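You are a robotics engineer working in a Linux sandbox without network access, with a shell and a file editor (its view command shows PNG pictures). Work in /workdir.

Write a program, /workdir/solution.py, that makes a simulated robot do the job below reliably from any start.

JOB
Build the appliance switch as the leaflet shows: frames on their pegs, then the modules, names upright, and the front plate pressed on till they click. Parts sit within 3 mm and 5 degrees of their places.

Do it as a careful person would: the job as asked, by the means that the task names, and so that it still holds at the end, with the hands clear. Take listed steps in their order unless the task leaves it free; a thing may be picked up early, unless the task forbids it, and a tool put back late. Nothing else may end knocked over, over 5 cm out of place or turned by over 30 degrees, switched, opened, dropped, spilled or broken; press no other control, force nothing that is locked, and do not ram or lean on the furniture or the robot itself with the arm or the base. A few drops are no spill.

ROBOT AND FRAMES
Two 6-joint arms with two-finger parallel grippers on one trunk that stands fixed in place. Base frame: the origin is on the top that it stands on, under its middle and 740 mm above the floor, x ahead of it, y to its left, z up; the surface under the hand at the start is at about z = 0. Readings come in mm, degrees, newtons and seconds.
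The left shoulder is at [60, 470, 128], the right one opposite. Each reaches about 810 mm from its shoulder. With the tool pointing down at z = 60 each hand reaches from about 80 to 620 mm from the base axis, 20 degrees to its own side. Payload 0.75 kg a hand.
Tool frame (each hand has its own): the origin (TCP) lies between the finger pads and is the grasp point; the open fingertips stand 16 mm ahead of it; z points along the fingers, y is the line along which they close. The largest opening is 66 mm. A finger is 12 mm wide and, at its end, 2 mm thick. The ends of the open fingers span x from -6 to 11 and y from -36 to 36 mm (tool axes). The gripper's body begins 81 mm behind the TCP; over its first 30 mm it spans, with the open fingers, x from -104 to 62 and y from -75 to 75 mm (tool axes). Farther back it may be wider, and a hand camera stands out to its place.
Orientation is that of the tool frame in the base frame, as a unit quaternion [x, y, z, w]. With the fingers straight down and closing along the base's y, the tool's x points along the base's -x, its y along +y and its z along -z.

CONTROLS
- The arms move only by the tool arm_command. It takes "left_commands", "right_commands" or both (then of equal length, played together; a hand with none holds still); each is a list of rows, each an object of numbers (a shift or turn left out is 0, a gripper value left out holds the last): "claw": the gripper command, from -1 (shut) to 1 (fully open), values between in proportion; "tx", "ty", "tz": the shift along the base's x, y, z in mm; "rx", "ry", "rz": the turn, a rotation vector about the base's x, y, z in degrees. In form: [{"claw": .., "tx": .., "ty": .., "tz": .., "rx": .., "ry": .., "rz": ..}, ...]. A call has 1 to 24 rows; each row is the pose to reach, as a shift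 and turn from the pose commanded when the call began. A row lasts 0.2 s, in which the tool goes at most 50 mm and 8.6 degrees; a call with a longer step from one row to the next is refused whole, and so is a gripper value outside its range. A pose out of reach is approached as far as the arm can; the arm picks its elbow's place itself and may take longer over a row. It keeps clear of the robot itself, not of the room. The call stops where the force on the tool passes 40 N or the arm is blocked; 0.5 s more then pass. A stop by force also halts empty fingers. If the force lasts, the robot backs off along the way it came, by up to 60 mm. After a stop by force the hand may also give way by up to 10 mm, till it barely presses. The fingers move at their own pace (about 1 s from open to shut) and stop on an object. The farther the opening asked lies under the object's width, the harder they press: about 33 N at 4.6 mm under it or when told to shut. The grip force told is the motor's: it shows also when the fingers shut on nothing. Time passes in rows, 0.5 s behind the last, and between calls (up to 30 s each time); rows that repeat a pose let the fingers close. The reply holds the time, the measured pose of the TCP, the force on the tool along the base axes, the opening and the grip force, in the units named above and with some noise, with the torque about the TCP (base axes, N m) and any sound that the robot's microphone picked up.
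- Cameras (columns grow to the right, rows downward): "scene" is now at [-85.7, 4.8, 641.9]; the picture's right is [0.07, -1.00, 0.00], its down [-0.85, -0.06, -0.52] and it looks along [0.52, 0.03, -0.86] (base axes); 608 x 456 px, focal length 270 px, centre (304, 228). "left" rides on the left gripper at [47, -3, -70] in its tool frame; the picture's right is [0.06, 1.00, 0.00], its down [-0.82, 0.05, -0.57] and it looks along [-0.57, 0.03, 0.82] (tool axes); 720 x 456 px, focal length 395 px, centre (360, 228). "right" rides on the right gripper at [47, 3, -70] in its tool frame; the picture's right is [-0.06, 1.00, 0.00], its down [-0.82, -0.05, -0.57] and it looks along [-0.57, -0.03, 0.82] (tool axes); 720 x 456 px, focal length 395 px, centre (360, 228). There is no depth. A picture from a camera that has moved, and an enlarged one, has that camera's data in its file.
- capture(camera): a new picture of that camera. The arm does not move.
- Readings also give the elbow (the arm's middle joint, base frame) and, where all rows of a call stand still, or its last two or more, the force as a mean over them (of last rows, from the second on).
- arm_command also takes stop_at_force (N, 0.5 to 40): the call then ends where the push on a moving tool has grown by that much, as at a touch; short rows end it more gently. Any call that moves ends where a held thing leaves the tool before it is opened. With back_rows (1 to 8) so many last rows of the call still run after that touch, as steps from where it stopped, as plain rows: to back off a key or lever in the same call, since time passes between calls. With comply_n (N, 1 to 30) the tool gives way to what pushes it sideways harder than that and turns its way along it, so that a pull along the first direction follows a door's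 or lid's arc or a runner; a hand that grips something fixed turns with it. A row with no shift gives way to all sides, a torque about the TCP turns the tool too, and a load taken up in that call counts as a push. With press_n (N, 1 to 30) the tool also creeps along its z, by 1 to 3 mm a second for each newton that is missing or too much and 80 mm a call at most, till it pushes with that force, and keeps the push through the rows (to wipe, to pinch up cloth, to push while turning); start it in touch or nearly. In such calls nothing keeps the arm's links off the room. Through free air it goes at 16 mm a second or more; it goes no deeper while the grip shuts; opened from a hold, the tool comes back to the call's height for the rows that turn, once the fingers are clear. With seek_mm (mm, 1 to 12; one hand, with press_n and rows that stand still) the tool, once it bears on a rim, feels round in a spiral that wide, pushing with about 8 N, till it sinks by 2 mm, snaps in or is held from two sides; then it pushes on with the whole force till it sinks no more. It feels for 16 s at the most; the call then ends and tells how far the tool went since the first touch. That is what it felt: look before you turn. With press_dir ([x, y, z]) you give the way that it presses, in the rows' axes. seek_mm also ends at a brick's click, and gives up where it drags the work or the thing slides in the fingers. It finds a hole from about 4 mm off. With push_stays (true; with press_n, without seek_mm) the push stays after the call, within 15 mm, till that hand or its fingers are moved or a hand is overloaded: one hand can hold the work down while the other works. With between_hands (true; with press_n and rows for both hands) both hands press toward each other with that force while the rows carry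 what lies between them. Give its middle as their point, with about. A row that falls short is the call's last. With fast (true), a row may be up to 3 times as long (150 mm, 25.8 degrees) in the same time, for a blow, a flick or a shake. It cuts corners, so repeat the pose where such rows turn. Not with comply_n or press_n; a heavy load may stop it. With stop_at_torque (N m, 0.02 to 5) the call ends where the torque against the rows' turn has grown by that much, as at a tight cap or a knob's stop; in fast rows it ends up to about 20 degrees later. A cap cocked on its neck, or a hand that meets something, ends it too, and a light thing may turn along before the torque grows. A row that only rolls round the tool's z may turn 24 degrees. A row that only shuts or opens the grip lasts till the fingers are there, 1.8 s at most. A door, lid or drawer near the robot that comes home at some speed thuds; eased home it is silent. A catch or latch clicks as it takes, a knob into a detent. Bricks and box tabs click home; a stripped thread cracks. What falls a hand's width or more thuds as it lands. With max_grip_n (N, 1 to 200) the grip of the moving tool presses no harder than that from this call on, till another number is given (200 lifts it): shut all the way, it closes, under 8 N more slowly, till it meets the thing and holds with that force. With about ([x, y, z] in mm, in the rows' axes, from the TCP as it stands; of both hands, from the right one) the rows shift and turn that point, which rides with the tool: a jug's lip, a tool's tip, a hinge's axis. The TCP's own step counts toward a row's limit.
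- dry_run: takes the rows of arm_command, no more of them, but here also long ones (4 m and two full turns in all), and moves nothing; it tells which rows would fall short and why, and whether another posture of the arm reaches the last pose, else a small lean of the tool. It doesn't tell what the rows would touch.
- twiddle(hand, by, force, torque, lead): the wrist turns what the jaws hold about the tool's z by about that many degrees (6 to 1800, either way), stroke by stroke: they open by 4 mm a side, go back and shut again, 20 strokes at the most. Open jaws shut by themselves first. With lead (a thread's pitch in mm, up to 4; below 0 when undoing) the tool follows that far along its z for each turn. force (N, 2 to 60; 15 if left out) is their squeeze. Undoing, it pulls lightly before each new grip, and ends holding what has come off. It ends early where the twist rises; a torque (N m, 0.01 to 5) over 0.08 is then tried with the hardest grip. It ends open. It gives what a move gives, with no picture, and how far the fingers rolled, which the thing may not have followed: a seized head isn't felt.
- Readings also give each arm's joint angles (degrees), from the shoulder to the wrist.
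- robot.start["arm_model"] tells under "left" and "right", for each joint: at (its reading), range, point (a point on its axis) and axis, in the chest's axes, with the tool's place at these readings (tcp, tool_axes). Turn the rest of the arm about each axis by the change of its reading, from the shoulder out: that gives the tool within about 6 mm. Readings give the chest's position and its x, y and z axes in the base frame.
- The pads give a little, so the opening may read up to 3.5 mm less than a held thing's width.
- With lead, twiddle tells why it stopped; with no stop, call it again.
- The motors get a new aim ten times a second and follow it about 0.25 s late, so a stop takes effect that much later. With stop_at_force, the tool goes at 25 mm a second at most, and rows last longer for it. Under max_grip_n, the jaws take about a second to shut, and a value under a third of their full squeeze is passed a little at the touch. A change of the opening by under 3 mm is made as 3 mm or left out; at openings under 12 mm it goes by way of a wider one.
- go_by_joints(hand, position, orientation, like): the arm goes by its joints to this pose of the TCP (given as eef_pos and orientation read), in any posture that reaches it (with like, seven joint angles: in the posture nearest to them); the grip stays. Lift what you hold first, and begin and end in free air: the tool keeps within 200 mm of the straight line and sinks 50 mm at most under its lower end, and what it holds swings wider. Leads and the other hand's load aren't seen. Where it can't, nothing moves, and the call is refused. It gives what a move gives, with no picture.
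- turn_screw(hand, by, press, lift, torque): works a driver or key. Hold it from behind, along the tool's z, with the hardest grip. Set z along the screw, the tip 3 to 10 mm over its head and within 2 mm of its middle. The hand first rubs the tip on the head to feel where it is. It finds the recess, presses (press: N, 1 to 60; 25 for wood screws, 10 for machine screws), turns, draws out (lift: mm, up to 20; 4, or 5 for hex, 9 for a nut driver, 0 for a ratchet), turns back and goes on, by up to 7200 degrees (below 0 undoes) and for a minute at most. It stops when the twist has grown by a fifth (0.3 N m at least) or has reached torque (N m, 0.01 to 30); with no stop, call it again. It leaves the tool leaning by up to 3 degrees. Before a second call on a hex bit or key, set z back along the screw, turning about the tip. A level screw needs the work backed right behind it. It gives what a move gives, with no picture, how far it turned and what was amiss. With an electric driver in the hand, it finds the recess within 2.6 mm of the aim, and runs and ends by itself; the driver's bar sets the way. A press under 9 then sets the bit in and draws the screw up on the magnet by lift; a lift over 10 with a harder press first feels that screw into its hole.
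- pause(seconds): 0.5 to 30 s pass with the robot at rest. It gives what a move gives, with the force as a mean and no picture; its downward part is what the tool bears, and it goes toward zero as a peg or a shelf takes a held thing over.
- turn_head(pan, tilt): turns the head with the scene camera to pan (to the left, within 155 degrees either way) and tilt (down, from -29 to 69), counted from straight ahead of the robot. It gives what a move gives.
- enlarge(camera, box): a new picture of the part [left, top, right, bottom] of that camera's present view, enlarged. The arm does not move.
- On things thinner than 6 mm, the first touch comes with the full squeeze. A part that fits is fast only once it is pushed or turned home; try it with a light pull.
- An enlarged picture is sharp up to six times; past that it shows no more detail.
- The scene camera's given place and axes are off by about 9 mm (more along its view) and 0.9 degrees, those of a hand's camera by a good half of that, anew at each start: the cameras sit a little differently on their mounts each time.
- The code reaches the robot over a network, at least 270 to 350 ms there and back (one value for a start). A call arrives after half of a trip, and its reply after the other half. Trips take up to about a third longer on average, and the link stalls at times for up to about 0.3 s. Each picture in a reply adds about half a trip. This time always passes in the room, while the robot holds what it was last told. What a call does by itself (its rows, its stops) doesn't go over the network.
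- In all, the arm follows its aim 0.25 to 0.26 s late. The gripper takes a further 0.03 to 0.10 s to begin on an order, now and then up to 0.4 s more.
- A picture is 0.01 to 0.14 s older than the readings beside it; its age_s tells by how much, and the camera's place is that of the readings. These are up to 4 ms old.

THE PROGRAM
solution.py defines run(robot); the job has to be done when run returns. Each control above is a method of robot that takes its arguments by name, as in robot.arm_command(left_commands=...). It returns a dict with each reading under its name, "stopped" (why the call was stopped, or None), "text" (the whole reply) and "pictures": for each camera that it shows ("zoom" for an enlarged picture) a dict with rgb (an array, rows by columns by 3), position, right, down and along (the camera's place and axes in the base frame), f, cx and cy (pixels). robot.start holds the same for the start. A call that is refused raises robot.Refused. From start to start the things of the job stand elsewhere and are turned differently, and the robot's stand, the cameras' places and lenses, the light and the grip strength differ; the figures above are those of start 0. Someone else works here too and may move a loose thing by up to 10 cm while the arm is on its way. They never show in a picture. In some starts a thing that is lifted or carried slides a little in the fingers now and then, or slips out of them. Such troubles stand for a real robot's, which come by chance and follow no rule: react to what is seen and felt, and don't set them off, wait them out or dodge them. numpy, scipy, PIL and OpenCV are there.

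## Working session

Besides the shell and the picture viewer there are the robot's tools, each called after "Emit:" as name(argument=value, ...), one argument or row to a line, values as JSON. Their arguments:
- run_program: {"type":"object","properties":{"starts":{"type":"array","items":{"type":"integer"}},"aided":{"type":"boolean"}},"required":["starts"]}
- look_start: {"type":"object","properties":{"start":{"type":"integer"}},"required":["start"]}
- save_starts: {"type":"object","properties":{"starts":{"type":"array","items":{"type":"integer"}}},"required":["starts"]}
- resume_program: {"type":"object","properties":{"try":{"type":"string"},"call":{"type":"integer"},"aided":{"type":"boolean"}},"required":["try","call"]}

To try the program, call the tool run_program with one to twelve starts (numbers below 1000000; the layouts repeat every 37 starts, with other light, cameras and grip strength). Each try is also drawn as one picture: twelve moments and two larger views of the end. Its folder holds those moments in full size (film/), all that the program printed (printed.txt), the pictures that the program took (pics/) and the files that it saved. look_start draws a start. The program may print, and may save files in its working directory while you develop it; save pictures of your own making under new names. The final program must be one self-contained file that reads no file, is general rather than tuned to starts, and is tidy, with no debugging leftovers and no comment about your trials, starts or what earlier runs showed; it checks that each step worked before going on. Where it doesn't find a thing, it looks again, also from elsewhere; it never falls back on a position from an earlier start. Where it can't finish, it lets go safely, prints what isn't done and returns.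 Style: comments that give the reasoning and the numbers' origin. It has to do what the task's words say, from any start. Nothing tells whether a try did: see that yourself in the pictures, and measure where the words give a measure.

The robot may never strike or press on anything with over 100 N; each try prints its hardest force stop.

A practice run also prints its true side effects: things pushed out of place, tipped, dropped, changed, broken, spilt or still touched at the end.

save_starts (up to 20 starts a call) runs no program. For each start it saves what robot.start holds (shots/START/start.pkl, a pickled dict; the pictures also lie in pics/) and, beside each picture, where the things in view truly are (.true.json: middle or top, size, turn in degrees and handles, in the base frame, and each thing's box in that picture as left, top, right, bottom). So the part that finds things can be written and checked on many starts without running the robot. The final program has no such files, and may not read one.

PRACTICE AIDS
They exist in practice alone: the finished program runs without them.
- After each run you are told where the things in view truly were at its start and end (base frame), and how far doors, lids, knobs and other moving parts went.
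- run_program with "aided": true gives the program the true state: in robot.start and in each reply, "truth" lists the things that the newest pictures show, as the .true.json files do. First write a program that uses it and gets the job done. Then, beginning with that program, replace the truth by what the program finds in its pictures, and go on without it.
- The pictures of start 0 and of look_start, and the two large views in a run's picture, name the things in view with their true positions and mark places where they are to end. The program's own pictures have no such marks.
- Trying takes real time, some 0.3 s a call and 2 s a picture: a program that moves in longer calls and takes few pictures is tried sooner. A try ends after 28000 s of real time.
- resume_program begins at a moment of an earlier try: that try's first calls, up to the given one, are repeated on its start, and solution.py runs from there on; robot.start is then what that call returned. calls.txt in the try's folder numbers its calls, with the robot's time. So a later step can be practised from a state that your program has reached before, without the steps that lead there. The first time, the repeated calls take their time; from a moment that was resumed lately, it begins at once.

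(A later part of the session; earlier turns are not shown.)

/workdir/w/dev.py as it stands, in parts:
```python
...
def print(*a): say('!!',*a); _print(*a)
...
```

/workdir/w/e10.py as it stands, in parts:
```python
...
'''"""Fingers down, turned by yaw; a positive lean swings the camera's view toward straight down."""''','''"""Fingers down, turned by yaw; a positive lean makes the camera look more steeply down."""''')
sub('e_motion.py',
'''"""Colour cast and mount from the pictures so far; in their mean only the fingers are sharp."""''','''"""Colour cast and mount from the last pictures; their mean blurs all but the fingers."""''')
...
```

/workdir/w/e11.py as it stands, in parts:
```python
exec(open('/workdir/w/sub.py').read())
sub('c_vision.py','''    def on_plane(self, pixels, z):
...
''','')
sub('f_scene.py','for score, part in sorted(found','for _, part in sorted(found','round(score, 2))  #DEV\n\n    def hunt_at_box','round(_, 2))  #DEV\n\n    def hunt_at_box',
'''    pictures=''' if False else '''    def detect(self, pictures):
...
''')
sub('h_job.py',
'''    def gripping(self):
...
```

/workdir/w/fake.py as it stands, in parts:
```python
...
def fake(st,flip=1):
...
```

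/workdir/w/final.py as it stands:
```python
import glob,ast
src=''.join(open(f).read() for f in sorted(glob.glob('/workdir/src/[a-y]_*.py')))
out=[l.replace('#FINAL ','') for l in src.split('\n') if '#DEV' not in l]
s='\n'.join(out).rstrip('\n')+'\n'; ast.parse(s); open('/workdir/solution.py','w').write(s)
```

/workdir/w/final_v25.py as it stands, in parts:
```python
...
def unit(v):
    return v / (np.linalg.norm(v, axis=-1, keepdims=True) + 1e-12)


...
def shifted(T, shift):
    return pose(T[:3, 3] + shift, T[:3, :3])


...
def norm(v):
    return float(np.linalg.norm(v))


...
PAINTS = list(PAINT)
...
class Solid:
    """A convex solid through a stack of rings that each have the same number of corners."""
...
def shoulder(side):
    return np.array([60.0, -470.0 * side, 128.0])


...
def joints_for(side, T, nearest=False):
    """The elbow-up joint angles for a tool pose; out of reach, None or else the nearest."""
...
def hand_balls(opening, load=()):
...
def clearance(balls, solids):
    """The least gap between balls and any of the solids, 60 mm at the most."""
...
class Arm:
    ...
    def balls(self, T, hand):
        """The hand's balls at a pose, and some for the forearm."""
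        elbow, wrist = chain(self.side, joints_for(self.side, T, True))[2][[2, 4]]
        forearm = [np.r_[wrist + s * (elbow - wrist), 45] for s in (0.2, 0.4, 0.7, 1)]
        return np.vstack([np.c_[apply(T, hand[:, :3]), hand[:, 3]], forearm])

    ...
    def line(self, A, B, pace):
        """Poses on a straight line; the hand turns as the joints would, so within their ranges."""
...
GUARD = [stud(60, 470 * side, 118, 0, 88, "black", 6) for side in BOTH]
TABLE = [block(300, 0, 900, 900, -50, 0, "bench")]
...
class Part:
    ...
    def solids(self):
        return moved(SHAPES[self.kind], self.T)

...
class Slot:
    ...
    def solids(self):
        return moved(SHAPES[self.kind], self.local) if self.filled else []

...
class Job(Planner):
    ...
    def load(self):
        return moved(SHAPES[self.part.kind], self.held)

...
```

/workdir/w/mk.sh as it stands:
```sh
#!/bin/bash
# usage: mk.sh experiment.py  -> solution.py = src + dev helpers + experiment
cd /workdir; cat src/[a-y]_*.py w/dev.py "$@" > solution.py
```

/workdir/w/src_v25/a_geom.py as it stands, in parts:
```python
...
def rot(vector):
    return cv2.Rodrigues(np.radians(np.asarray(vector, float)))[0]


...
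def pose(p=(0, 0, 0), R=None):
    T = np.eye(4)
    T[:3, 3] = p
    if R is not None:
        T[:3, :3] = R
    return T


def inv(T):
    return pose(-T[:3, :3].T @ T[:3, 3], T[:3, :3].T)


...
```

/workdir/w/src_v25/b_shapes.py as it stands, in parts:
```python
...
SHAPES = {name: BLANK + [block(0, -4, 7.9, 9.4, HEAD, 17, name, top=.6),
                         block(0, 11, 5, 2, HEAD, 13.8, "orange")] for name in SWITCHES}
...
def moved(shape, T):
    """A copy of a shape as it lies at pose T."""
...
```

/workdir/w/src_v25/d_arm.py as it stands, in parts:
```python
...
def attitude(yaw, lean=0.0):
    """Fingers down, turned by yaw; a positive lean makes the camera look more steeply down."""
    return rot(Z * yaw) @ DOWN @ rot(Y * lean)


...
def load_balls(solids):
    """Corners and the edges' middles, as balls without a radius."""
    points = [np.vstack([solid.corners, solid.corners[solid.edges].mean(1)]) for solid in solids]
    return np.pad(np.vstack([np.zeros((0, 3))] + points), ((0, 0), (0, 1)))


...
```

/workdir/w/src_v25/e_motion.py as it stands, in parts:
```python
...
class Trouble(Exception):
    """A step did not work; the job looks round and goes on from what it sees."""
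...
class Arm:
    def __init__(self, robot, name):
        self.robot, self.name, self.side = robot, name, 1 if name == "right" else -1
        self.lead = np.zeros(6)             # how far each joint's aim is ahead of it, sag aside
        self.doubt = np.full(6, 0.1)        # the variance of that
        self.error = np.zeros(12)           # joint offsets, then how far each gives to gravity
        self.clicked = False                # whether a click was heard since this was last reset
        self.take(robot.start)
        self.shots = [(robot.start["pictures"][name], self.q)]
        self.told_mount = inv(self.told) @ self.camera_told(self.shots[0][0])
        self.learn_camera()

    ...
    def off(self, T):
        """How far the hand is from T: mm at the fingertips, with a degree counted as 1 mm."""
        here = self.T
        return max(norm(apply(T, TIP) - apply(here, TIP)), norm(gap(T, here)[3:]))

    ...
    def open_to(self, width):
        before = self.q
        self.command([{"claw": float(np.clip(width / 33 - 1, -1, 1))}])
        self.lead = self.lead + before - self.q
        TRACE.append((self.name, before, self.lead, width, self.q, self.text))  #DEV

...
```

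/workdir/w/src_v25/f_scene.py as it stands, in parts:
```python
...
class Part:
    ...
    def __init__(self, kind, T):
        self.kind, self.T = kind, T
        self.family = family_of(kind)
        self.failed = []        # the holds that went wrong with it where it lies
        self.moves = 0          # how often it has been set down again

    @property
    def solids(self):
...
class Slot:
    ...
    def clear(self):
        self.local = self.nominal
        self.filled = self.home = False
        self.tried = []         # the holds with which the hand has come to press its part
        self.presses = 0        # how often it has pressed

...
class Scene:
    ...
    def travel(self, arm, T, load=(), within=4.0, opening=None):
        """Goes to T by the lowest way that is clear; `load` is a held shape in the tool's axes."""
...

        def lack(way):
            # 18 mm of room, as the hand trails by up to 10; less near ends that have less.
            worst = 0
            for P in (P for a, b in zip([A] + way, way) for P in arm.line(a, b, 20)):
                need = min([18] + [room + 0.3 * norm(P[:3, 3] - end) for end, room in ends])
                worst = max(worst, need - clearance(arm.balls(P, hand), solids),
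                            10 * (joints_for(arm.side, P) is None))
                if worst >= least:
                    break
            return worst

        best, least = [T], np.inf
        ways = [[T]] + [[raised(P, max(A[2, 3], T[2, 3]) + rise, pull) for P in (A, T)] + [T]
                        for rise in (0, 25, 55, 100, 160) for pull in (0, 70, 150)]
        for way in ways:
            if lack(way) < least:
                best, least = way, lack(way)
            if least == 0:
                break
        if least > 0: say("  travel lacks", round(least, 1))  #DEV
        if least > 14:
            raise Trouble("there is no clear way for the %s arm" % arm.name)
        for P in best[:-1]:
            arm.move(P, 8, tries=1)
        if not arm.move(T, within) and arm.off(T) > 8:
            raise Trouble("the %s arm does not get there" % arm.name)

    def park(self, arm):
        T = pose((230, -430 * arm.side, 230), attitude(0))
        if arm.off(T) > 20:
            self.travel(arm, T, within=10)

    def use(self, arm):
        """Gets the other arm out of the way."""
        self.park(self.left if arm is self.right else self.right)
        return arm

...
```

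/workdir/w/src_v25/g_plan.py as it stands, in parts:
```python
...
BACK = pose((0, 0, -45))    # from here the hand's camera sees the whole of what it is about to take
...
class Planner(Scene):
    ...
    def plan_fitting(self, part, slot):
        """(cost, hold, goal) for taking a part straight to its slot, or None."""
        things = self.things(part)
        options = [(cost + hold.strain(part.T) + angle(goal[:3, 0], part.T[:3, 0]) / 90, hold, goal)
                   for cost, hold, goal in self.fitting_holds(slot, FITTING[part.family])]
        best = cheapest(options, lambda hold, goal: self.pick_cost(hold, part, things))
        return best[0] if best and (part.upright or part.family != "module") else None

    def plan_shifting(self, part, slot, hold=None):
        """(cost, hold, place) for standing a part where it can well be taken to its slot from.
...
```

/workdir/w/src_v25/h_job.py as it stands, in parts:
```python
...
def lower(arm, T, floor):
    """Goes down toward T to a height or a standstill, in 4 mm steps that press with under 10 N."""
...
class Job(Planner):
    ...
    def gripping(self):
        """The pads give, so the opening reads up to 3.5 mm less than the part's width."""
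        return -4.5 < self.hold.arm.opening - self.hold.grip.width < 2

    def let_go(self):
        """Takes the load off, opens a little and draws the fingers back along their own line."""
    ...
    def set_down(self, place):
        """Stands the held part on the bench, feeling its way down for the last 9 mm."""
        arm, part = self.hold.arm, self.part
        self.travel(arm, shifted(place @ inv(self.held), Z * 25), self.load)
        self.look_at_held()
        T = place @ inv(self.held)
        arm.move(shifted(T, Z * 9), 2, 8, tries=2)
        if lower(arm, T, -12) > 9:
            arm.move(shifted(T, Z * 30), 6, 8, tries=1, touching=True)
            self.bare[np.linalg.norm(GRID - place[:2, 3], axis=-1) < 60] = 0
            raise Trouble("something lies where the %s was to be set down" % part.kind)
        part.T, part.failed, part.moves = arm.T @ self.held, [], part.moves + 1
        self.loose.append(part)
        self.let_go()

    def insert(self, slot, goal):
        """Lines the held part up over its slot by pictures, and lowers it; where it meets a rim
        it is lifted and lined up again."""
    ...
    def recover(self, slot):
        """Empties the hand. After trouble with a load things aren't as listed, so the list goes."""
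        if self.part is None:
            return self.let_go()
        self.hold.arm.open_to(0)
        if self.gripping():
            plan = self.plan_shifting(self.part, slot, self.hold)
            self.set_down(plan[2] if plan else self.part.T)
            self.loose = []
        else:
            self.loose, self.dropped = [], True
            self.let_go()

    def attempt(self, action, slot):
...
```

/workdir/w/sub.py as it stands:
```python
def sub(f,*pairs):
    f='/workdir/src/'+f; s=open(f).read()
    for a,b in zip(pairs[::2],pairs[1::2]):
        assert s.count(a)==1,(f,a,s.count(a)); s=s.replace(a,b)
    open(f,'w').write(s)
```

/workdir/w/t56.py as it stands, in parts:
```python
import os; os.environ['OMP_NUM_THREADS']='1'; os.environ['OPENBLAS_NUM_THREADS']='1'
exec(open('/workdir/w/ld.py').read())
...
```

```bash
cd /workdir; cat > w/noway.py <<'EOF'
import pickle,sys
src=open('/workdir/w/final_v25.py').read() if len(sys.argv)<2 else open(sys.argv[1]).read()
exec(src)
np.set_printoptions(precision=1,suppress=True,linewidth=200)
d=pickle.load(open('/workdir/runs/044_start145/noway.pkl','rb'))
def S(v):
    s=Solid.__new__(Solid); s.__dict__.update(v); return s
things=[S(v) for v in d['things']]; load=[S(v) for v in d['load']]
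arm=Arm.__new__(Arm); arm.side=-1; arm.name='left'; arm.error=d['error']; arm.q=d['q']; arm.opening=d['opening']
A,T=d['A'],d['T']; hand=hand_balls(arm.opening,load); solids=things+TABLE+GUARD
print('A',A[:3,3],joints_for(-1,A),'T',T[:3,3],joints_for(-1,T))
def worst(P):
    b=arm.balls(P,hand); c=[(clearance(b,[s]),i) for i,s in enumerate(solids)]; m,i=min(c)
    j=min(range(len(b)),key=lambda j:clearance(b[j:j+1],[solids[i]]))
    return round(m,1),i,PAINTS[solids[i].paint],solids[i].centre,j,b[j]
print(worst(A),worst(T))
def raised(P,height,pull):
    out=(P[:3,3]-shoulder(-1))*(1,1,0); inward=-unit(out)*np.clip(norm(out)-250,0,pull)
    return shifted(P,Z*(height-P[2,3])+inward)
for rise,pull in((0,0),(55,0),(55,70)):
    way=[raised(P,max(A[2,3],T[2,3])+rise,pull) for P in (A,T)]+[T]
    print(rise,pull)
    for P in (P for a,b in zip([A]+way,way) for P in arm.line(a,b,20)):
        w=worst(P)
        if w[0]<18: print('  ',P[:3,3],joints_for(-1,P),w)
EOF
python3 w/noway.py | cut -c1-230
```

```text
A [130.1 -96.1  69.6] [  83.4   44.1   52.3   -1.3   77.6 -163.4] T [213.2  86.3 123.8] [ 67.2   9.5  98.2   2.3  66.8 156.3]
(np.float64(27.2), 1, 'black', array([-40.,   0., 385.]), 14, array([ 79.2,   0.3, 173.7,  27. ])) (np.float64(25.0), 36, 'white', array([273.1,  79.7,  55.5]), 21, array([229.1,  87.7,  82. ,   0. ]))
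0 0
   [132.6 -90.5 123.8] [  83.    41.9   46.    -1.2   86.2 -153.7] (np.float64(15.4), 1, 'black', array([-40.,   0., 385.]), 14, array([ 67.4,  -3.9, 228.5,  27. ]))
   [134.3 -86.8 123.8] [  82.8   40.8   48.    -1.2   85.3 -147. ] (np.float64(8.5), 1, 'black', array([-40.,   0., 385.]), 14, array([ 60.5,  -8. , 229.1,  27. ]))
   [136.  -83.1 123.8] [  82.6   39.8   49.8   -1.1   84.5 -140.4] (np.float64(2.7), 1, 'black', array([-40.,   0., 385.]), 14, array([ 54.7, -13.2, 229.8,  27. ]))
   [137.7 -79.4 123.8] [  82.3   38.8   51.6   -1.    83.7 -133.8] (np.float64(-2.0), 1, 'black', array([-40.,   0., 385.]), 14, array([ 50. , -19.1, 230.6,  27. ]))
   [139.4 -75.6 123.8] [  82.1   37.8   53.3   -1.    82.9 -127.2] (np.float64(-5.5), 1, 'black', array([-40.,   0., 385.]), 14, array([ 46.5, -25.8, 231.6,  27. ]))
   [141.1 -71.9 123.8] [  81.8   36.9   55.    -0.9   82.2 -120.6] (np.float64(-7.7), 1, 'black', array([-40.,   0., 385.]), 14, array([ 44.3, -33. , 232.6,  27. ]))
   [142.8 -68.2 123.8] [  81.6   36.    56.6   -0.8   81.6 -114. ] (np.float64(-8.6), 1, 'black', array([-40.,   0., 385.]), 14, array([ 43.4, -40.6, 233.7,  27. ]))
   [144.5 -64.5 123.8] [  81.3   35.1   58.1   -0.8   80.9 -107.4] (np.float64(-8.1), 1, 'black', array([-40.,   0., 385.]), 14, array([ 43.9, -48.4, 234.9,  27. ]))
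   [146.2 -60.8 123.8] [  81.    34.3   59.6   -0.7   80.3 -100.8] (np.float64(-5.6), 1, 'black', array([-40.,   0., 385.]), 13, array([ 46.4, -36.4, 234.2,  27. ]))
   [147.9 -57.  123.8] [ 80.8  33.4  61.   -0.6  79.7 -94.2] (np.float64(-4.7), 1, 'black', array([-40.,   0., 385.]), 13, array([ 47.3, -44.3, 235.4,  27. ]))
   [149.6 -53.3 123.8] [ 80.5  32.6  62.4  -0.6  79.2 -87.6] (np.float64(-2.4), 1, 'black', array([-40.,   0., 385.]), 13, array([ 49.6, -52.2, 236.6,  27. ]))
   [151.3 -49.6 123.8] [ 80.2  31.8  63.8  -0.5  78.6 -81. ] (np.float64(2.9), 1, 'black', array([-40.,   0., 385.]), 13, array([ 53.3, -59.9, 237.9,  27. ]))
   [153.  -45.9 123.8] [ 79.9  31.   65.1  -0.4  78.1 -74.4] (np.float64(10.3), 1, 'black', array([-40.,   0., 385.]), 13, array([ 58.3, -67.3, 239.1,  27. ]))
   [154.7 -42.1 123.8] [ 79.7  30.3  66.3  -0.3  77.6 -67.9] (np.float64(17.3), 1, 'black', array([-40.,   0., 385.]), 13, array([ 64.6, -74.3, 240.4,  27. ]))
55 0
   [132.6 -90.5 178.8] [  83.1   45.6   28.6   -1.2   99.9 -154. ] (np.float64(15.3), 1, 'black', array([-40.,   0., 385.]), 14, array([ 67.3,  -3.9, 283.5,  27. ]))
   [134.3 -86.8 178.8] [  82.8   43.7   32.1   -1.2   98.3 -147.3] (np.float64(8.5), 1, 'black', array([-40.,   0., 385.]), 14, array([ 60.5,  -8. , 284. ,  27. ]))
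   [136.  -83.1 178.8] [  82.6   42.1   35.1   -1.1   96.9 -140.7] (np.float64(2.7), 1, 'black', array([-40.,   0., 385.]), 14, array([ 54.7, -13.1, 284.7,  27. ]))
   [137.7 -79.4 178.8] [  82.3   40.6   37.8   -1.1   95.7 -134. ] (np.float64(-2.0), 1, 'black', array([-40.,   0., 385.]), 14, array([ 50. , -19.1, 285.6,  27. ]))
   [139.4 -75.6 178.8] [  82.1   39.3   40.2   -1.    94.6 -127.4] (np.float64(-5.5), 1, 'black', array([-40.,   0., 385.]), 14, array([ 46.5, -25.7, 286.5,  27. ]))
   [141.1 -71.9 178.8] [  81.8   38.    42.5   -0.9   93.6 -120.8] (np.float64(-7.8), 1, 'black', array([-40.,   0., 385.]), 14, array([ 44.2, -32.9, 287.5,  27. ]))
   [142.8 -68.2 178.8] [  81.6   36.8   44.5   -0.9   92.8 -114.2] (np.float64(-8.7), 1, 'black', array([-40.,   0., 385.]), 14, array([ 43.3, -40.5, 288.7,  27. ]))
   [144.5 -64.5 178.8] [  81.3   35.7   46.5   -0.8   91.9 -107.6] (np.float64(-8.2), 1, 'black', array([-40.,   0., 385.]), 14, array([ 43.8, -48.3, 289.8,  27. ]))
   [146.2 -60.8 178.8] [  81.1   34.7   48.3   -0.7   91.1 -100.9] (np.float64(-5.7), 1, 'black', array([-40.,   0., 385.]), 13, array([ 46.3, -36.3, 289.1,  27. ]))
   [147.9 -57.  178.8] [ 80.8  33.7  50.1  -0.7  90.4 -94.3] (np.float64(-4.8), 1, 'black', array([-40.,   0., 385.]), 13, array([ 47.2, -44.2, 290.3,  27. ]))
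   [149.6 -53.3 178.8] [ 80.5  32.7  51.8  -0.6  89.7 -87.7] (np.float64(-2.5), 1, 'black', array([-40.,   0., 385.]), 13, array([ 49.5, -52.1, 291.5,  27. ]))
   [151.3 -49.6 178.8] [ 80.2  31.7  53.4  -0.5  89.1 -81.1] (np.float64(2.8), 1, 'black', array([-40.,   0., 385.]), 13, array([ 53.1, -59.8, 292.8,  27. ]))
   [153.  -45.9 178.8] [ 80.   30.8  54.9  -0.5  88.5 -74.6] (np.float64(10.2), 1, 'black', array([-40.,   0., 385.]), 13, array([ 58.1, -67.2, 294. ,  27. ]))
   [154.7 -42.1 178.8] [ 79.7  29.9  56.4  -0.4  87.9 -68. ] (np.float64(17.2), 1, 'black', array([-40.,   0., 385.]), 13, array([ 64.5, -74.2, 295.3,  27. ]))
55 70
   [127.  -71.3 108.6] [  83.4   36.4   58.8   -1.3   78.9 -163.4] (np.float64(15.5), 1, 'black', array([-40.,   0., 385.]), 4, array([ 59.1, -68.5, 193.4,  23. ]))
   [125.8 -61.4 124.2] [  83.4   33.6   60.7   -1.3   79.8 -163.4] (np.float64(9.9), 1, 'black', array([-40.,   0., 385.]), 4, array([ 57.9, -58.5, 209. ,  23. ]))
   [124.5 -51.5 139.8] [  83.4   30.9   62.2   -1.3   80.9 -163.4] (np.float64(8.7), 1, 'black', array([-40.,   0., 385.]), 4, array([ 56.7, -48.6, 224.6,  23. ]))
   [123.3 -41.5 155.4] [  83.5   28.4   63.5   -1.3   82.2 -163.4] (np.float64(7.4), 1, 'black', array([-40.,   0., 385.]), 4, array([ 55.4, -38.7, 240.2,  23. ]))
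   [122.1 -31.6 171. ] [  83.5   25.9   64.5   -1.3   83.6 -163.5] (np.float64(6.2), 1, 'black', array([-40.,   0., 385.]), 4, array([ 54.2, -28.8, 255.8,  23. ]))
   [121.5 -26.7 178.8] [  83.5   24.8   64.9   -1.3   84.4 -163.5] (np.float64(5.6), 1, 'black', array([-40.,   0., 385.]), 4, array([ 53.6, -23.8, 263.6,  23. ]))
   [122.1 -24.8 178.8] [  83.4   24.4   65.5   -1.3   84.2 -160.2] (np.float64(6.7), 1, 'black', array([-40.,   0., 385.]), 4, array([ 54.7, -25.8, 264. ,  23. ]))
   [123.5 -21.2 178.8] [  83.1   23.6   66.7   -1.2   83.7 -153.5] (np.float64(8.4), 1, 'black', array([-40.,   0., 385.]), 14, array([ 58.2,  65.4, 283.5,  27. ]))
   [124.8 -17.6 178.8] [  82.9   22.8   67.9   -1.2   83.3 -146.9] (np.float64(4.2), 1, 'black', array([-40.,   0., 385.]), 14, array([ 51. ,  61.2, 284.1,  27. ]))
   [126.2 -13.9 178.8] [  82.7   22.1   69.1   -1.1   82.9 -140.2] (np.float64(-1.1), 1, 'black', array([-40.,   0., 385.]), 14, array([ 44.8,  55.9, 284.8,  27. ]))
   [127.5 -10.3 178.8] [  82.4   21.3   70.3   -1.    82.5 -133.6] (np.float64(-7.1), 1, 'black', array([-40.,   0., 385.]), 14, array([ 39.8,  49.9, 285.6,  27. ]))
   [128.8  -6.7 178.8] [  82.2   20.6   71.4   -1.    82.1 -127. ] (np.float64(-13.9), 1, 'black', array([-40.,   0., 385.]), 14, array([ 35.9,  43.1, 286.6,  27. ]))
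   [130.2  -3.  178.8] [  81.9   19.9   72.5   -0.9   81.7 -120.4] (np.float64(-18.7), 1, 'black', array([-40.,   0., 385.]), 14, array([ 33.3,  35.8, 287.6,  27. ]))
   [131.5   0.6 178.8] [  81.7   19.2   73.6   -0.9   81.4 -113.7] (np.float64(-19.9), 1, 'black', array([-40.,   0., 385.]), 14, array([ 32.1,  28.1, 288.7,  27. ]))
   [132.9   4.2 178.8] [  81.4   18.5   74.6   -0.8   81.  -107.1] (np.float64(-19.8), 1, 'black', array([-40.,   0., 385.]), 14, array([ 32.2,  20.1, 289.9,  27. ]))
   [134.2   7.8 178.8] [  81.2   17.8   75.7   -0.7   80.7 -100.5] (np.float64(-18.2), 1, 'black', array([-40.,   0., 385.]), 14, array([ 33.8,  12.1, 291.1,  27. ]))
   [135.6  11.5 178.8] [ 80.9  17.1  76.7  -0.7  80.4 -93.9] (np.float64(-17.1), 1, 'black', array([-40.,   0., 385.]), 13, array([ 34.9,  24. , 290.4,  27. ]))
   [136.9  15.1 178.8] [ 80.7  16.4  77.7  -0.6  80.1 -87.3] (np.float64(-15.1), 1, 'black', array([-40.,   0., 385.]), 13, array([ 36.9,  16.1, 291.6,  27. ]))
   [138.2  18.7 178.8] [ 80.4  15.7  78.7  -0.5  79.8 -80.7] (np.float64(-11.8), 1, 'black', array([-40.,   0., 385.]), 13, array([ 40.2,   8.2, 292.9,  27. ]))
   [139.6  22.4 178.8] [ 80.1  15.1  79.7  -0.5  79.5 -74.1] (np.float64(-7.1), 1, 'black', array([-40.,   0., 385.]), 13, array([ 44.9,   0.7, 294.1,  27. ]))
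   [140.9  26.  178.8] [ 79.8  14.4  80.6  -0.4  79.2 -67.5] (np.float64(-1.1), 1, 'black', array([-40.,   0., 385.]), 13, array([ 50.9,  -6.4, 295.3,  27. ]))
   [142.3  29.6 178.8] [ 79.6  13.8  81.6  -0.3  78.9 -61. ] (np.float64(6.2), 1, 'black', array([-40.,   0., 385.]), 13, array([ 58.2, -12.8, 296.5,  27. ]))
   [143.6  33.3 178.8] [ 79.3  13.1  82.5  -0.3  78.6 -54.4] (np.float64(14.7), 1, 'black', array([-40.,   0., 385.]), 13, array([ 66.7, -18.5, 297.7,  27. ]))
```

```bash
cd /workdir; ls w/*.py | tr '\n' ' '; ls shots | sort -n | tr '\n' ' '; ls shots/1 shots/1/pics; grep -l "plan_fitting" w/*.py
```

```text
w/before_tidy.py w/callof.py w/dev.py w/e.py w/e1.py w/e10.py w/e11.py w/e2.py w/e3.py w/e4.py w/e5.py w/e6.py w/e7.py w/e8.py w/e9.py w/ends.py w/explib.py w/fake.py w/final.py w/final_v22.py w/final_v23.py w/final_v24.py w/final_v25.py w/fing.py w/fk0.py w/kin.py w/ld.py w/leaf.py w/lint.py w/mont.py w/noway.py w/off112.py w/plates.py w/presses.py w/shape1.py w/shape2.py w/shape2b.py w/shape3.py w/show.py w/sid.py w/st11.py w/sub.py w/t1.py w/t10.py w/t11.py w/t12.py w/t13.py w/t14.py w/t15.py w/t16.py w/t17.py w/t18.py w/t19.py w/t2.py w/t20.py w/t21.py w/t22.py w/t23.py w/t24.py w/t25.py w/t3.py w/t30.py w/t31.py w/t32.py w/t33.py w/t34.py w/t35.py w/t36.py w/t4.py w/t40.py w/t41.py w/t42.py w/t43.py w/t44.py w/t45.py w/t46.py w/t5.py w/t50.py w/t51.py w/t52.py w/t53.py w/t54.py w/t55.py w/t56.py w/t57.py w/t6.py w/t7.py w/t8.py w/t9.py w/v.py w/vis0.py w/x1.py w/x2.py w/x3.py w/x4.py w/x5.py w/x6.py w/x_dropall.py w/x_dropframe.py w/x_dropmod.py w/x_dropplate.py w/x_dry.py w/x_noway.py w/x_offplate.py w/xlib.py 0 1 2 3 4 5 6 7 8 9 10 11 12 13 14 15 16 17 18 19 20 21 22 23 24 25 26 27 28 29 30 31 32 33 34 35 36 shots/1:
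pics
start.pkl

shots/1/pics:
000_left.json
000_left.png
000_left.true.json
000_right.json
000_right.png
000_right.true.json
000_scene.json
000_scene.png
000_scene.true.json
w/before_tidy.py
w/final_v22.py
w/final_v23.py
w/final_v24.py
w/final_v25.py
w/t25.py
w/t43.py
```

```bash
cd /workdir; cat w/t43.py; echo ------; cat w/t25.py; echo ------; cat w/fake.py w/ld.py; nproc; python3 -c "
import json;d=json.load(open('shots/1/pics/000_scene.true.json'));print(str(d)[:900])"
```

```text
exec(open('/workdir/w/fake.py').read())
from multiprocessing import Pool
def one(a):
    r,az,yaw,lying=a
    S=fake(25); S.loose=[]
    for s in S.slots[:2]: s.filled=s.home=True
    c=np.array([60+r*np.cos(np.radians(az)),-470+r*np.sin(np.radians(az)),0])
    p=Part('red',resting(BLANK,rot(Z*yaw)@(rot(Y*84.3) if lying else np.eye(3)),c)); S.loose=[p]
    d=S.plan_fitting(p,S.slots[2]); sh=None if d and d[0]<5 else S.plan_shifting(p,S.slots[2])
    return '%s'%(('D%.0f'%d[0] if d and(not sh or d[0]<sh[0]+3) else 's%.0f'%sh[0] if sh else '--'))
for lying in (0,1):
  for r in (140,155,170,190):
    for az in (25,70):
        with Pool(4) as P: print(lying,r,az,P.map(one,[(r,az,y,lying) for y in range(0,360,30)]))
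------
exec(open('/workdir/w/fake.py').read())
for st in eval(sys.argv[1]):
  for flip in (1,-1):
    S=fake(st,flip); out=[]; t0=time.time()
    for slot in S.slots:
        parts=[p for p in S.loose if p.kind==slot.kind]
        if not parts: continue
        part=min(parts,key=lambda p:(not p.upright,norm((p.T-S.box)[:2,3])))
        for i in range(4):
            d=S.plan_fitting(part,slot); sh=None if d and d[0]<5 else S.plan_shifting(part,slot)
            if d and (not sh or d[0]<sh[0]+3+3*part.moves):
                if d[0]>4: out.append('%s D%.0f %s'%(slot.kind,d[0],hs(d[1])))
                break
            if not sh: out.append(slot.kind+' NONE'); break
            up=part.upright; part.T=sh[2]; part.moves+=1
            if sh[0]>12 or up or not part.upright: out.append('%s S%.0f %s %s>%s'%(slot.kind,sh[0],hs(sh[1]),'up' if up else 'ly','up' if part.upright else 'ly'))
        S.loose.remove(part); slot.filled=True
    print(st,flip,'%.0fs'%(time.time()-t0),' | '.join(out),flush=True)
------
exec(open('/workdir/w/ld.py').read())
np.set_printoptions(precision=1,legacy='1.25')
BOXES=pickle.load(open('/workdir/w/boxes.pkl','rb'))
def fake(st,flip=1):
    S=Job.__new__(Job); S.arms=[]
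    for n in('left','right'):
        a=Arm.__new__(Arm); a.name,a.side,a.error,a.opening=n,SIDE[n],np.zeros(12),66; a.mount=nominal_mount(a.side); S.arms.append(a)
    S.left,S.right=S.arms; S.slots=leaflet_steps(); S.loose=[]; S.box=BOXES[st]
    like=np.ones(GRID.shape[:2],'u1')
    for t in truth(st):
        n=t['name']; c=np.array(t['centre']); R=rot(Z*t['yaw'])
        if 'leaflet' in n: S.leaflet=pose((*c[:2],0),R)@pose((0,-96,0))
        elif 'module' in n:
            k=n.split()[0]
            if t['tilt']>5: S.loose.append(Part(k,resting(BLANK,R@rot(Y*84.3*flip),c)))
            else: S.loose.append(Part(k,pose((*c[:2],22),R)))
        elif 'frame' in n: S.loose.append(Part('frame',pose(c-4*Z,R)))
        elif 'plate' in n: S.loose.append(Part('plate',pose((*c[:2],0),R)))
    P=np.dstack([GRID,np.full(GRID.shape[:2],5.)]).reshape(-1,3)
    for s in S.fixed()+moved(BOX,S.box): like[((P@s.normals.T-s.offsets).max(1)<0).reshape(like.shape)]=0
    like[GRID[...,1]>S.box[1,3]+110]=0
    S.bare=cv2.distanceTransform(like,cv2.DIST_L2,3)*CELL
    return S
def hs(h): return '%s w%d f%d l%d'%(h.arm.name[0],h.grip.width,h.flip,h.lean)
import glob,pickle,sys,time,json
for f in sorted(glob.glob('/workdir/src/[a-y]_*.py')): exec(compile(open(f).read(),f,'exec'))
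np.set_printoptions(precision=2,suppress=True,linewidth=200)
SIDE=dict(left=-1,right=1)
def overlay(pic,items,k=1,text=''):
    im=cv2.resize(np.clip(pic.rgb[...,::-1],0,255).astype('u1'),None,fx=k,fy=k,interpolation=cv2.INTER_CUBIC)
    for it in items:
        o=Outline(pic,it[0],it[1],it[2] if len(it)>2 else (),3)
        for u in o.pixels: cv2.circle(im,tuple(np.round(((u+.5)*k-.5)*8).astype(int)),6,(255,0,255),-1,cv2.LINE_AA,3)
    cv2.putText(im,text,(4,im.shape[0]-8),0,0.6,(0,255,255),2)
    return im
def sheet(ims,nc,fn,w=None):
    ims=list(ims)
    while len(ims)%nc: ims.append(ims[0]*0)
    im=np.vstack([np.hstack(ims[i:i+nc]) for i in range(0,len(ims),nc)])
    if w: im=cv2.resize(im,(w,im.shape[0]*w//im.shape[1]),interpolation=cv2.INTER_AREA)
    cv2.imwrite(fn,im)
def readpose(r,h): return pose(r[h+'_eef_pos'],Rotation.from_quat(r[h+'_orientation']).as_matrix())
TRACE=[];SHOTS=[]
def load(run):
    L=pickle.load(open(sorted(glob.glob(f'/workdir/runs/{run}*/log.pkl'),key=len)[0],'rb'))
    for s in L['shots']: s['data']['rgb']=cv2.imdecode(s['data']['rgb'],1)
    return L
def unsolid(d):
    s=Solid.__new__(Solid); s.__dict__.update(d); return s
def shotpic(s):
    T=s['T']; return Picture(s['data'],T,s['bench'],moved(fingers(s['opening']),T@inv(s['mount'])))
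def note(*a): pass
def say(*a): print(*a)
IDS=[]
def truth(s):
    out={}
    for f in glob.glob(f'/workdir/shots/{s%37}/pics/*.true.json'):
        for t in json.load(open(f))['things']: out[t['name'],tuple(t['centre'])]=t
    return list(out.values())
def middle(shape,T):
    c=np.vstack([s.corners for s in shape]); return apply(T,(c.min(0)+c.max(0))/2)
2
{'time_s': 0.0, 'things': [{'name': 'grid frame', 'centre': [136.0, 190.0, 4.0], 'size': [132.0, 52.0, 8.0], 'yaw': -91.0, 'tilt': 0, 'foot_top_z': [0.0, 8.0], 'box': [213, 250, 275, 281]}, {'name': 'grid frame', 'centre': [429.0, 266.0, 4.0], 'size': [132.0, 52.0, 8.0], 'yaw': -82.0, 'tilt': 0, 'foot_top_z': [0.0, 8.0], 'box': [217, 156, 267, 173]}, {'name': 'red switch module', 'centre': [400.0, -241.0, 20.0], 'size': [24.0, 45.0, 39.0], 'yaw': -88.0, 'tilt': 0, 'foot_top_z': [0.0, 39.0], 'box': [424, 181, 439, 200]}, {'name': 'fuse module', 'centre': [114.0, -25.0, 12.0], 'size': [24.0, 45.0, 37.0], 'yaw': 117.0, 'tilt': 84, 'foot_top_z': [-2.0, 26.0], 'box': [327, 274, 347, 297]}, {'name': 'black switch module', 'centre': [323.0, -117.0, 12.0], 'size': [24.0, 45.0, 39.0], 'yaw': -78.0, 'tilt': 84, 'foot_top_z': [-2.0, 26.0], 'box': [373, 201, 391, 221]}, {'name': 'fuse module', 'cent
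```

```bash
cd /workdir; python3 - <<'EOF'
exec(open('/workdir/w/sub.py').read())
sub('f_scene.py',
'''        def lack(way):
''','''        def rolled(P, like):
            have, want = (joints_for(arm.side, Q, True)[5] for Q in (P, like))
            return P @ pose(R=rot(Z * arm.side * (want - have)))

        def lack(way):
''',
'''        best, least = [T], np.inf
        ways = [[T]] + [[raised(P, max(A[2, 3], T[2, 3]) + rise, pull) for P in (A, T)] + [T]
                        for rise in (0, 25, 55, 100, 160) for pull in (0, 70, 150)]
        for way in ways:
            if lack(way) < least:
                best, least = way, lack(way)
            if least == 0:
                break
        if least > 0: say("  travel lacks", round(least, 1))  #DEV
''','''        overs = [[raised(P, max(A[2, 3], T[2, 3]) + rise, pull) for P in (A, T)]
                 for rise in (0, 25, 55, 100, 160) for pull in (0, 70, 150)]
        # A roll of the wrist sweeps the hand round a wide circle. Where that has no room on the
        # way, it is done over either end or at the parking place, at a price of 4 mm of room.
        ways = [(0, [T])] + [(0, [a, b, T]) for a, b in overs]
        ways += [(4, [a, rolled(spot, a), rolled(spot, b), b, T])
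                 for a, b in overs for spot in (a, b, arm.parking)]
        best, least = [T], np.inf
        for price, way in ways:
            if least <= price:
                break
            best, least = min((best, least), (way, price + lack(way)), key=lambda pair: pair[1])
        if least > 0: say("  travel lacks", round(least, 1), len(best))  #DEV
''',
'''        T = pose((230, -430 * arm.side, 230), attitude(0))
        if arm.off(T) > 20:
            self.travel(arm, T, within=10)
''','''        if arm.off(arm.parking) > 20:
            self.travel(arm, arm.parking, within=10)
''',
'''        self.moves = 0          # how often it has been set down again
''','''        self.moves = 0          # how often it has been set down again
        self.rescues = 0        # how often trouble has left it in the fingers
''')
sub('e_motion.py',
'''        self.lead = np.zeros(6) ''','''        self.parking = pose((230, -430 * self.side, 230), attitude(0))
        self.lead = np.zeros(6) ''')
sub('h_job.py',
'''        self.hold.arm.open_to(0)
        if self.gripping():
            plan = self.plan_shifting(self.part, slot, self.hold)
            self.set_down(plan[2] if plan else self.part.T)
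            self.loose = []
        else:
            self.loose, self.dropped = [], True
            self.let_go()
''','''        arm, part = self.hold.arm, self.part
        arm.open_to(0)
        part.rescues += 1
        # It goes to a good place, else back where it was, else straight down on what is below.
        if self.gripping() and part.rescues <= 3:
            plan = part.rescues < 3 and self.plan_shifting(part, slot, self.hold)
            self.set_down(plan[2] if plan else part.T)
            self.loose = []
            return
        if self.gripping():
            lowest = load_balls(moved(self.load, arm.T))[:, 2].min()
            lower(arm, shifted(arm.T, -Z * lowest), -12)
        self.loose, self.dropped = [], True
        self.let_go()
''')
EOF
sed -i 's/S.slots=leaflet_steps();/S.slots=sum(leaflet_steps(),[]);/; s/a.mount=nominal_mount(a.side);/a.mount=nominal_mount(a.side); a.parking=pose((230,-430*a.side,230),attitude(0));/' w/fake.py
cat > w/t60.py <<'EOF'
# dry planning of whole jobs, with parts displaced at random; lists ways that lack room
import os; os.environ['OMP_NUM_THREADS']=os.environ['OPENBLAS_NUM_THREADS']='1'
exec(open('/workdir/w/fake.py').read())
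from multiprocessing import Pool
OUT=[]
def say(*a):
    if 'lacks' in a[0] and a[1]>3: OUT.append('%s:%s/%s'%(CUR[0],a[1],a[2]))
CUR=['']
def put(arm,T): arm.q=joints_for(arm.side,T,True)
Arm.move=lambda s,T,*a,**k:(put(s,T),True)[1]
Arm.open_to=lambda s,w:setattr(s,'opening',w)
def one(a):
    st,seed=a; rng=np.random.default_rng(seed*100+st); OUT.clear(); t0=time.time()
    S=fake(st,rng.choice([1,-1]))
    for arm in S.arms: put(arm,arm.parking)
    if seed:
        for p in S.loose:
            for _ in range(20):
                a=rng.uniform(0,6.3); T=shifted(p.T,rng.uniform(40,100)*np.array([cos(a),sin(a),0]))
                if rng.random()<.5: break
                if clearance(load_balls(moved(SHAPES[p.kind],T)),S.things(p))>18 and T[0,3]>70: p.T=T; break
    def go(tag,arm,T,load=(),opening=None):
        CUR[0]=tag
        try: S.travel(S.use(arm),T,load,opening=opening)
        except Trouble as t: OUT.append('!!'+tag); put(arm,T)
    for slot in S.slots:
        parts=[p for p in S.loose if p.kind==slot.kind]
        if not parts: continue
        part=min(parts,key=lambda p:(not p.upright,norm((p.T-S.box)[:2,3])))
        for i in range(4):
            d=S.plan_fitting(part,slot); sh=None if d and d[0]<5 else S.plan_shifting(part,slot)
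            direct=d and (not sh or d[0]<sh[0]+3+3*part.moves)
            if not direct and not sh: OUT.append('!!NONE %s %s'%(slot.kind,part.T[:3,3])); S.loose.remove(part); break
            _,h,goal=d if direct else sh
            go(slot.kind+'-to',h.arm,part.T@h.tool@BACK,opening=h.grip.wide)
            S.loose.remove(part); put(h.arm,shifted(part.T@h.tool,Z*28)); h.arm.opening=h.grip.width
            go(slot.kind+'-carry',h.arm,shifted(goal@h.tool,Z*(50 if direct else 25)),moved(SHAPES[part.kind],inv(h.tool)))
            put(h.arm,goal@h.tool@BACK); h.arm.opening=h.grip.loose
            if direct: break
            part.T=goal; part.moves+=1; S.loose.append(part)
        slot.filled=True
    return '%d/%d %.0fs %s'%(st,seed,time.time()-t0,' '.join(OUT))
with Pool(2) as P:
    for r in P.imap(one,eval(sys.argv[1])):
        if len(r.split())>2: print(r,flush=True)
EOF
time python3 w/t60.py "[(s,0) for s in range(37)]"
```

```text
0/0 3s plate-carry:3.4/3
3/0 15s plate-carry:6.1/3
4/0 9s frame-carry:6.9/3
6/0 4s plate-carry:4.0/3
8/0 9s plate-carry:4.3/3
10/0 4s plate-carry:3.1/3
12/0 7s frame-carry:11.1/1 plate-carry:10.7/3
19/0 7s plate-carry:8.7/1
20/0 6s plate-carry:9.1/3
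22/0 7s plate-carry:9.4/3
24/0 8s plate-carry:11.2/3
34/0 15s fuse-to:14/5 fuse-carry:4/5
real	2m40.619s
user	5m10.045s
sys	0m0.685s
```

```bash
cd /workdir; time timeout 570 python3 w/t60.py "[(s,k) for k in (1,2) for s in range(37)]"
```

```text
0/1 3s plate-carry:3.4/3
3/1 12s plate-carry:6.1/3
4/1 10s frame-carry:6.9/3
6/1 10s plate-carry:4.0/3
8/1 14s plate-carry:4.3/3
10/1 5s plate-carry:5.5/3
12/1 5s frame-carry:7.7/1 plate-carry:10.7/3
21/1 7s fuse-carry:6.9/1
22/1 7s plate-carry:9.4/3
24/1 6s black-to:3.9/1
32/1 17s fuse-carry:4/5
33/1 12s fuse-to:4.9/3 fuse-carry:4/5 fuse-to:3.1/1
34/1 15s fuse-to:14/5 fuse-carry:4/5 fuse-to:4/5
0/2 4s plate-carry:3.4/3
3/2 16s plate-carry:6.1/3
4/2 9s frame-carry:6.9/3
8/2 8s plate-carry:4.3/3
12/2 4s plate-carry:10.7/3
19/2 6s plate-carry:8.7/1
22/2 7s plate-carry:9.4/3
24/2 6s black-to:3.9/1 plate-carry:11.2/3
26/2 8s frame-carry:11.1/3
32/2 16s fuse-to:28.6/5 !!fuse-to fuse-carry:9.5/1
34/2 15s fuse-to:14/5 fuse-carry:4/5
real	5m33.102s
user	10m51.143s
sys	0m1.243s
```

```bash
cd /workdir; python3 - <<'EOF'
s=open('/workdir/w/t60.py').read()
s=s.replace("            S.loose.remove(part); put(h.arm,shifted(part.T@h.tool,Z*28))","            go(slot.kind+'-out',h.arm,h.arm.parking)\n            S.loose.remove(part); put(h.arm,shifted(part.T@h.tool,Z*28))")
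s=s.replace("            put(h.arm,goal@h.tool@BACK); h.arm.opening=h.grip.loose\n","            put(h.arm,goal@h.tool@BACK); h.arm.opening=h.grip.loose; go(slot.kind+'-off',h.arm,h.arm.parking); put(h.arm,goal@h.tool@BACK)\n")
s=s.replace("a[1]>3","a[1]>9.9")
open('/workdir/w/t61.py','w').write(s)
EOF
time timeout 570 python3 w/t61.py "[(32,2)]+[(s,k) for k in (0,3,4) for s in range(37)]"
```

```text
32/2 18s fuse-to:28.6/5 !!fuse-to fuse-out:28.6/5 !!fuse-out
12/0 7s frame-carry:11.1/1 plate-carry:10.7/3
24/0 8s plate-carry:11.2/3
34/0 16s fuse-to:14/5 fuse-out:14/5
12/3 5s frame-carry:11.1/1
13/3 11s red-to:14/5 red-out:14/5
22/3 9s red-to:14/5 red-out:14/5
24/3 11s plate-carry:11.2/3
34/3 16s fuse-to:14/5 fuse-out:14/5
12/4 7s plate-carry:10.7/3
32/4 16s fuse-to:24.3/3 !!fuse-to fuse-out:24.3/3 !!fuse-out fuse-carry:15.2/5 !!fuse-carry
34/4 16s fuse-to:14/5 fuse-out:14/5
real	8m47.525s
user	17m15.207s
sys	0m1.778s
```

```bash
cd /workdir; python3 - <<'EOF'
exec(open('/workdir/w/sub.py').read())
sub('f_scene.py',
'''        overs = [[raised(P, max(A[2, 3], T[2, 3]) + rise, pull) for P in (A, T)]
                 for rise in (0, 25, 55, 100, 160) for pull in (0, 70, 150)]
''','''        # The last height is for an end so far out that the arm doesn't reach high over it.
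        low, high = sorted((A[2, 3], T[2, 3]))
        heights = [high + rise for rise in (0, 25, 55, 100, 160)] + [low + 45]
        overs = [[raised(P, height, pull) for P in (A, T)]
                 for height in heights for pull in (0, 70, 150)]
''')
EOF
sed -i 's/a\[1\]>9.9/a[1]>4.5/' w/t61.py
time timeout 570 python3 w/t61.py "[(32,2),(32,4),(34,0),(13,3),(22,3),(12,0),(24,0),(26,2),(34,1),(33,1)]"
```

```text
32/2 21s fuse-to:28.6/5 !!fuse-to fuse-out:28.6/5 !!fuse-out fuse-carry:9.5/1
32/4 18s fuse-to:24.3/3 !!fuse-to fuse-out:24.3/3 !!fuse-out fuse-carry:15.2/5 !!fuse-carry
34/0 19s fuse-to:6.1/5 fuse-out:6.1/5
13/3 13s red-to:9.2/5 red-out:9.2/5 red-carry:5.2/3
22/3 10s red-to:9.2/5 red-out:9.2/5 red-carry:5.4/3
12/0 8s frame-carry:11.1/1 plate-carry:10.7/3
24/0 9s plate-carry:11.2/3
26/2 10s frame-carry:11.1/3
34/1 17s fuse-to:6.1/5 fuse-out:6.1/5
33/1 14s fuse-to:4.9/3
real	1m10.719s
user	2m15.895s
sys	0m0.330s
```

```bash
cd /workdir; cat > w/x_stuck.py <<'EOF'
ROUNDS,PASSES=1,6
_travel=Scene.travel
def travel(self,arm,T,load=(),within=4.0,opening=None):
    if load: raise Trouble("there is no clear way (made up)")
    return _travel(self,arm,T,load,within,opening)
Scene.travel=travel
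EOF
bash w/mk.sh w/x_stuck.py
```

```text
(no output)
```

Emit:
run_program(
  starts=[145],
)

```text
start 145: the program ran to its end; ended at 388 s after 163 calls; force stops 0; side effects: none; picture: runs/045_start145/film.png
truly, at the start (base frame, mm): grid frame middle [164.0, 248.0, 11.0], turned -87.0 degrees; grid frame middle [325.0, 233.0, 9.0], turned -88.0 degrees; red switch module middle [318.0, -253.0, 20.0], turned -68.0 degrees; fuse module middle [129.0, -104.0, 18.0], turned -67.0 degrees; black switch module middle [326.0, -119.0, 12.0], turned -3.0 degrees; fuse module middle [218.0, -119.0, 12.0], turned 84.0 degrees; blue switch module middle [367.0, -333.0, 20.0], turned -113.0 degrees; fuse module middle [273.0, -194.0, 18.0], turned -85.0 degrees; green switch module middle [346.0, -181.0, 20.0], turned -78.0 degrees; fuse module middle [96.0, -180.0, 12.0], turned 11.0 degrees; brass front plate middle [409.0, 497.0, 8.0], turned 168.0 degrees; grid switch leaflet middle [519.0, -43.0, 133.0], turned -97.0 degrees
truly, at the end (base frame, mm): grid frame middle [164.0, 248.0, 11.0], turned -87.0 degrees; grid frame middle [328.0, 228.0, 12.0], turned -87.0 degrees; red switch module middle [318.0, -253.0, 20.0], turned -68.0 degrees; fuse module middle [129.0, -104.0, 18.0], turned -67.0 degrees; black switch module middle [326.0, -119.0, 12.0], turned -3.0 degrees; fuse module middle [218.0, -119.0, 12.0], turned 84.0 degrees; blue switch module middle [367.0, -333.0, 20.0], turned -113.0 degrees; fuse module middle [273.0, -194.0, 18.0], turned -85.0 degrees; green switch module middle [346.0, -181.0, 20.0], turned -78.0 degrees; fuse module middle [96.0, -180.0, 12.0], turned 11.0 degrees; brass front plate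 middle [409.0, 497.0, 8.0], turned 168.0 degrees; insulating tape middle [590.0, -460.0, 10.0], turned -90.0 degrees
far frame: there is no clear way (made up)
far frame: there is no clear way (made up)
far frame: there is no clear way (made up)
far frame: there is no clear way (made up)
near frame: there is no clear way (made up)
near frame: there is no clear way (made up)
near frame: there is no clear way (made up)
near frame: there is no clear way (made up)
Not done: far frame, near frame, red switch, black switch, blue switch, green switch, fuse 1, fuse 2, fuse 3, fuse 4, front plate
```

```bash
cd /workdir; cat > solution.py <<'EOF'
def run(robot):
    print(robot.start["text"][:900])
    robot.capture(camera="left")
EOF
```

```text
(no output)
```

Emit:
resume_program(
  try="043_start135",
  call=80,
)

```text
start 135: the program ran to its end; ended at 167 s after 1 calls; force stops 0; side effects: none; picture: runs/046_start135/film.png
truly, at the start (base frame, mm): grid frame middle [160.0, 281.0, 4.0], turned -77.0 degrees; grid frame middle [244.0, 231.0, 12.0], turned -89.0 degrees; red switch module middle [426.0, -230.0, 20.0], turned -97.0 degrees; fuse module middle [217.0, -106.0, 18.0], turned -72.0 degrees; black switch module middle [343.0, -121.0, 12.0], turned 65.0 degrees; fuse module middle [242.0, -157.0, 18.0], turned -93.0 degrees; blue switch module middle [373.0, -324.0, 12.0], turned -49.0 degrees; fuse module middle [184.0, -225.0, 18.0], turned -78.0 degrees; green switch module middle [443.0, -127.0, 20.0], turned -62.0 degrees; fuse module middle [215.0, -311.0, 18.0], turned -125.0 degrees; brass front plate middle [263.0, 478.0, 8.0], turned -65.0 degrees; grid switch leaflet middle [546.0, 138.0, 133.0], turned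 -98.0 degrees
truly, at the end (base frame, mm): grid frame middle [120.0, 219.0, 4.0], turned -76.0 degrees; grid frame middle [321.0, 39.0, 50.0], turned -90.0 degrees; red switch module middle [426.0, -230.0, 20.0], turned -97.0 degrees; fuse module middle [217.0, -106.0, 18.0], turned -72.0 degrees; black switch module middle [343.0, -121.0, 12.0], turned 65.0 degrees; fuse module middle [242.0, -157.0, 18.0], turned -93.0 degrees; blue switch module middle [373.0, -324.0, 12.0], turned -49.0 degrees; fuse module middle [184.0, -225.0, 18.0], turned -78.0 degrees; green switch module middle [443.0, -127.0, 20.0], turned -62.0 degrees; fuse module middle [215.0, -311.0, 18.0], turned -125.0 degrees; brass front plate middle [263.0, 478.0, 8.0], turned -65.0 degrees; grid switch leaflet middle [546.0, 138.0, 133.0], turned -98.0 degrees
t: 166.1
left_eef_pos: [160.9, 272.5, 34.1]
left_orientation: [0.615, 0.789, 0.005, 0.017]
left_wrist_force: [-1.7, 2.7, 1.2]
left_mean force: [-1.68, 2.28, 1.11]
left_wrist_torque: [0.05, 0.08, -0.06]
left_opening: 66.0
left_grasp_force: 0.1
left_joint angles: [64.1, -12.5, 0.0, 144.4, -1.8, 46.7, -10.6]
left_elbow: [57.1, 476.2, 434.0]
right_eef_pos: [223.8, -424.0, 229.9]
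right_orientation: [-0.011, 1.0, 0.025, -0.015]
right_wrist_force: [0.6, 0.2, 0.7]
right_mean force: [0.21, 0.18, -0.14]
right_wrist_torque: [0.0, 0.04, -0.01]
right_opening: 66.0
right_grasp_force: 0.0
right_joint angles: [11.9, -35.4, 0.0, 121.1, 3.2, 95.4, 10.9]
right_elbow: [-63.1, -495.9, 406.9]
left joints allow a turn about the tool's z of: [160.0, -180.0]
chest position: [0.0, -0.0, 128.0]
chest axes: [[1.0, 0.0, 0.0], [0.0, 1.0, 0.0], [0.0, 0.0, 1.0]]
```

```bash
cd /workdir; python3 w/final.py; ls runs/046_start135/pics; python3 - <<'EOF'
import glob,cv2,numpy as np
f=sorted(glob.glob('/workdir/runs/046_start135/pics/*left.png'))[-1]
cv2.imwrite('/workdir/w/a.png',np.hstack([cv2.imread('/workdir/runs/043_start135/pics/099_left.png'),cv2.imread(f)]))
EOF
```

```text
103_left.json
103_left.png
```

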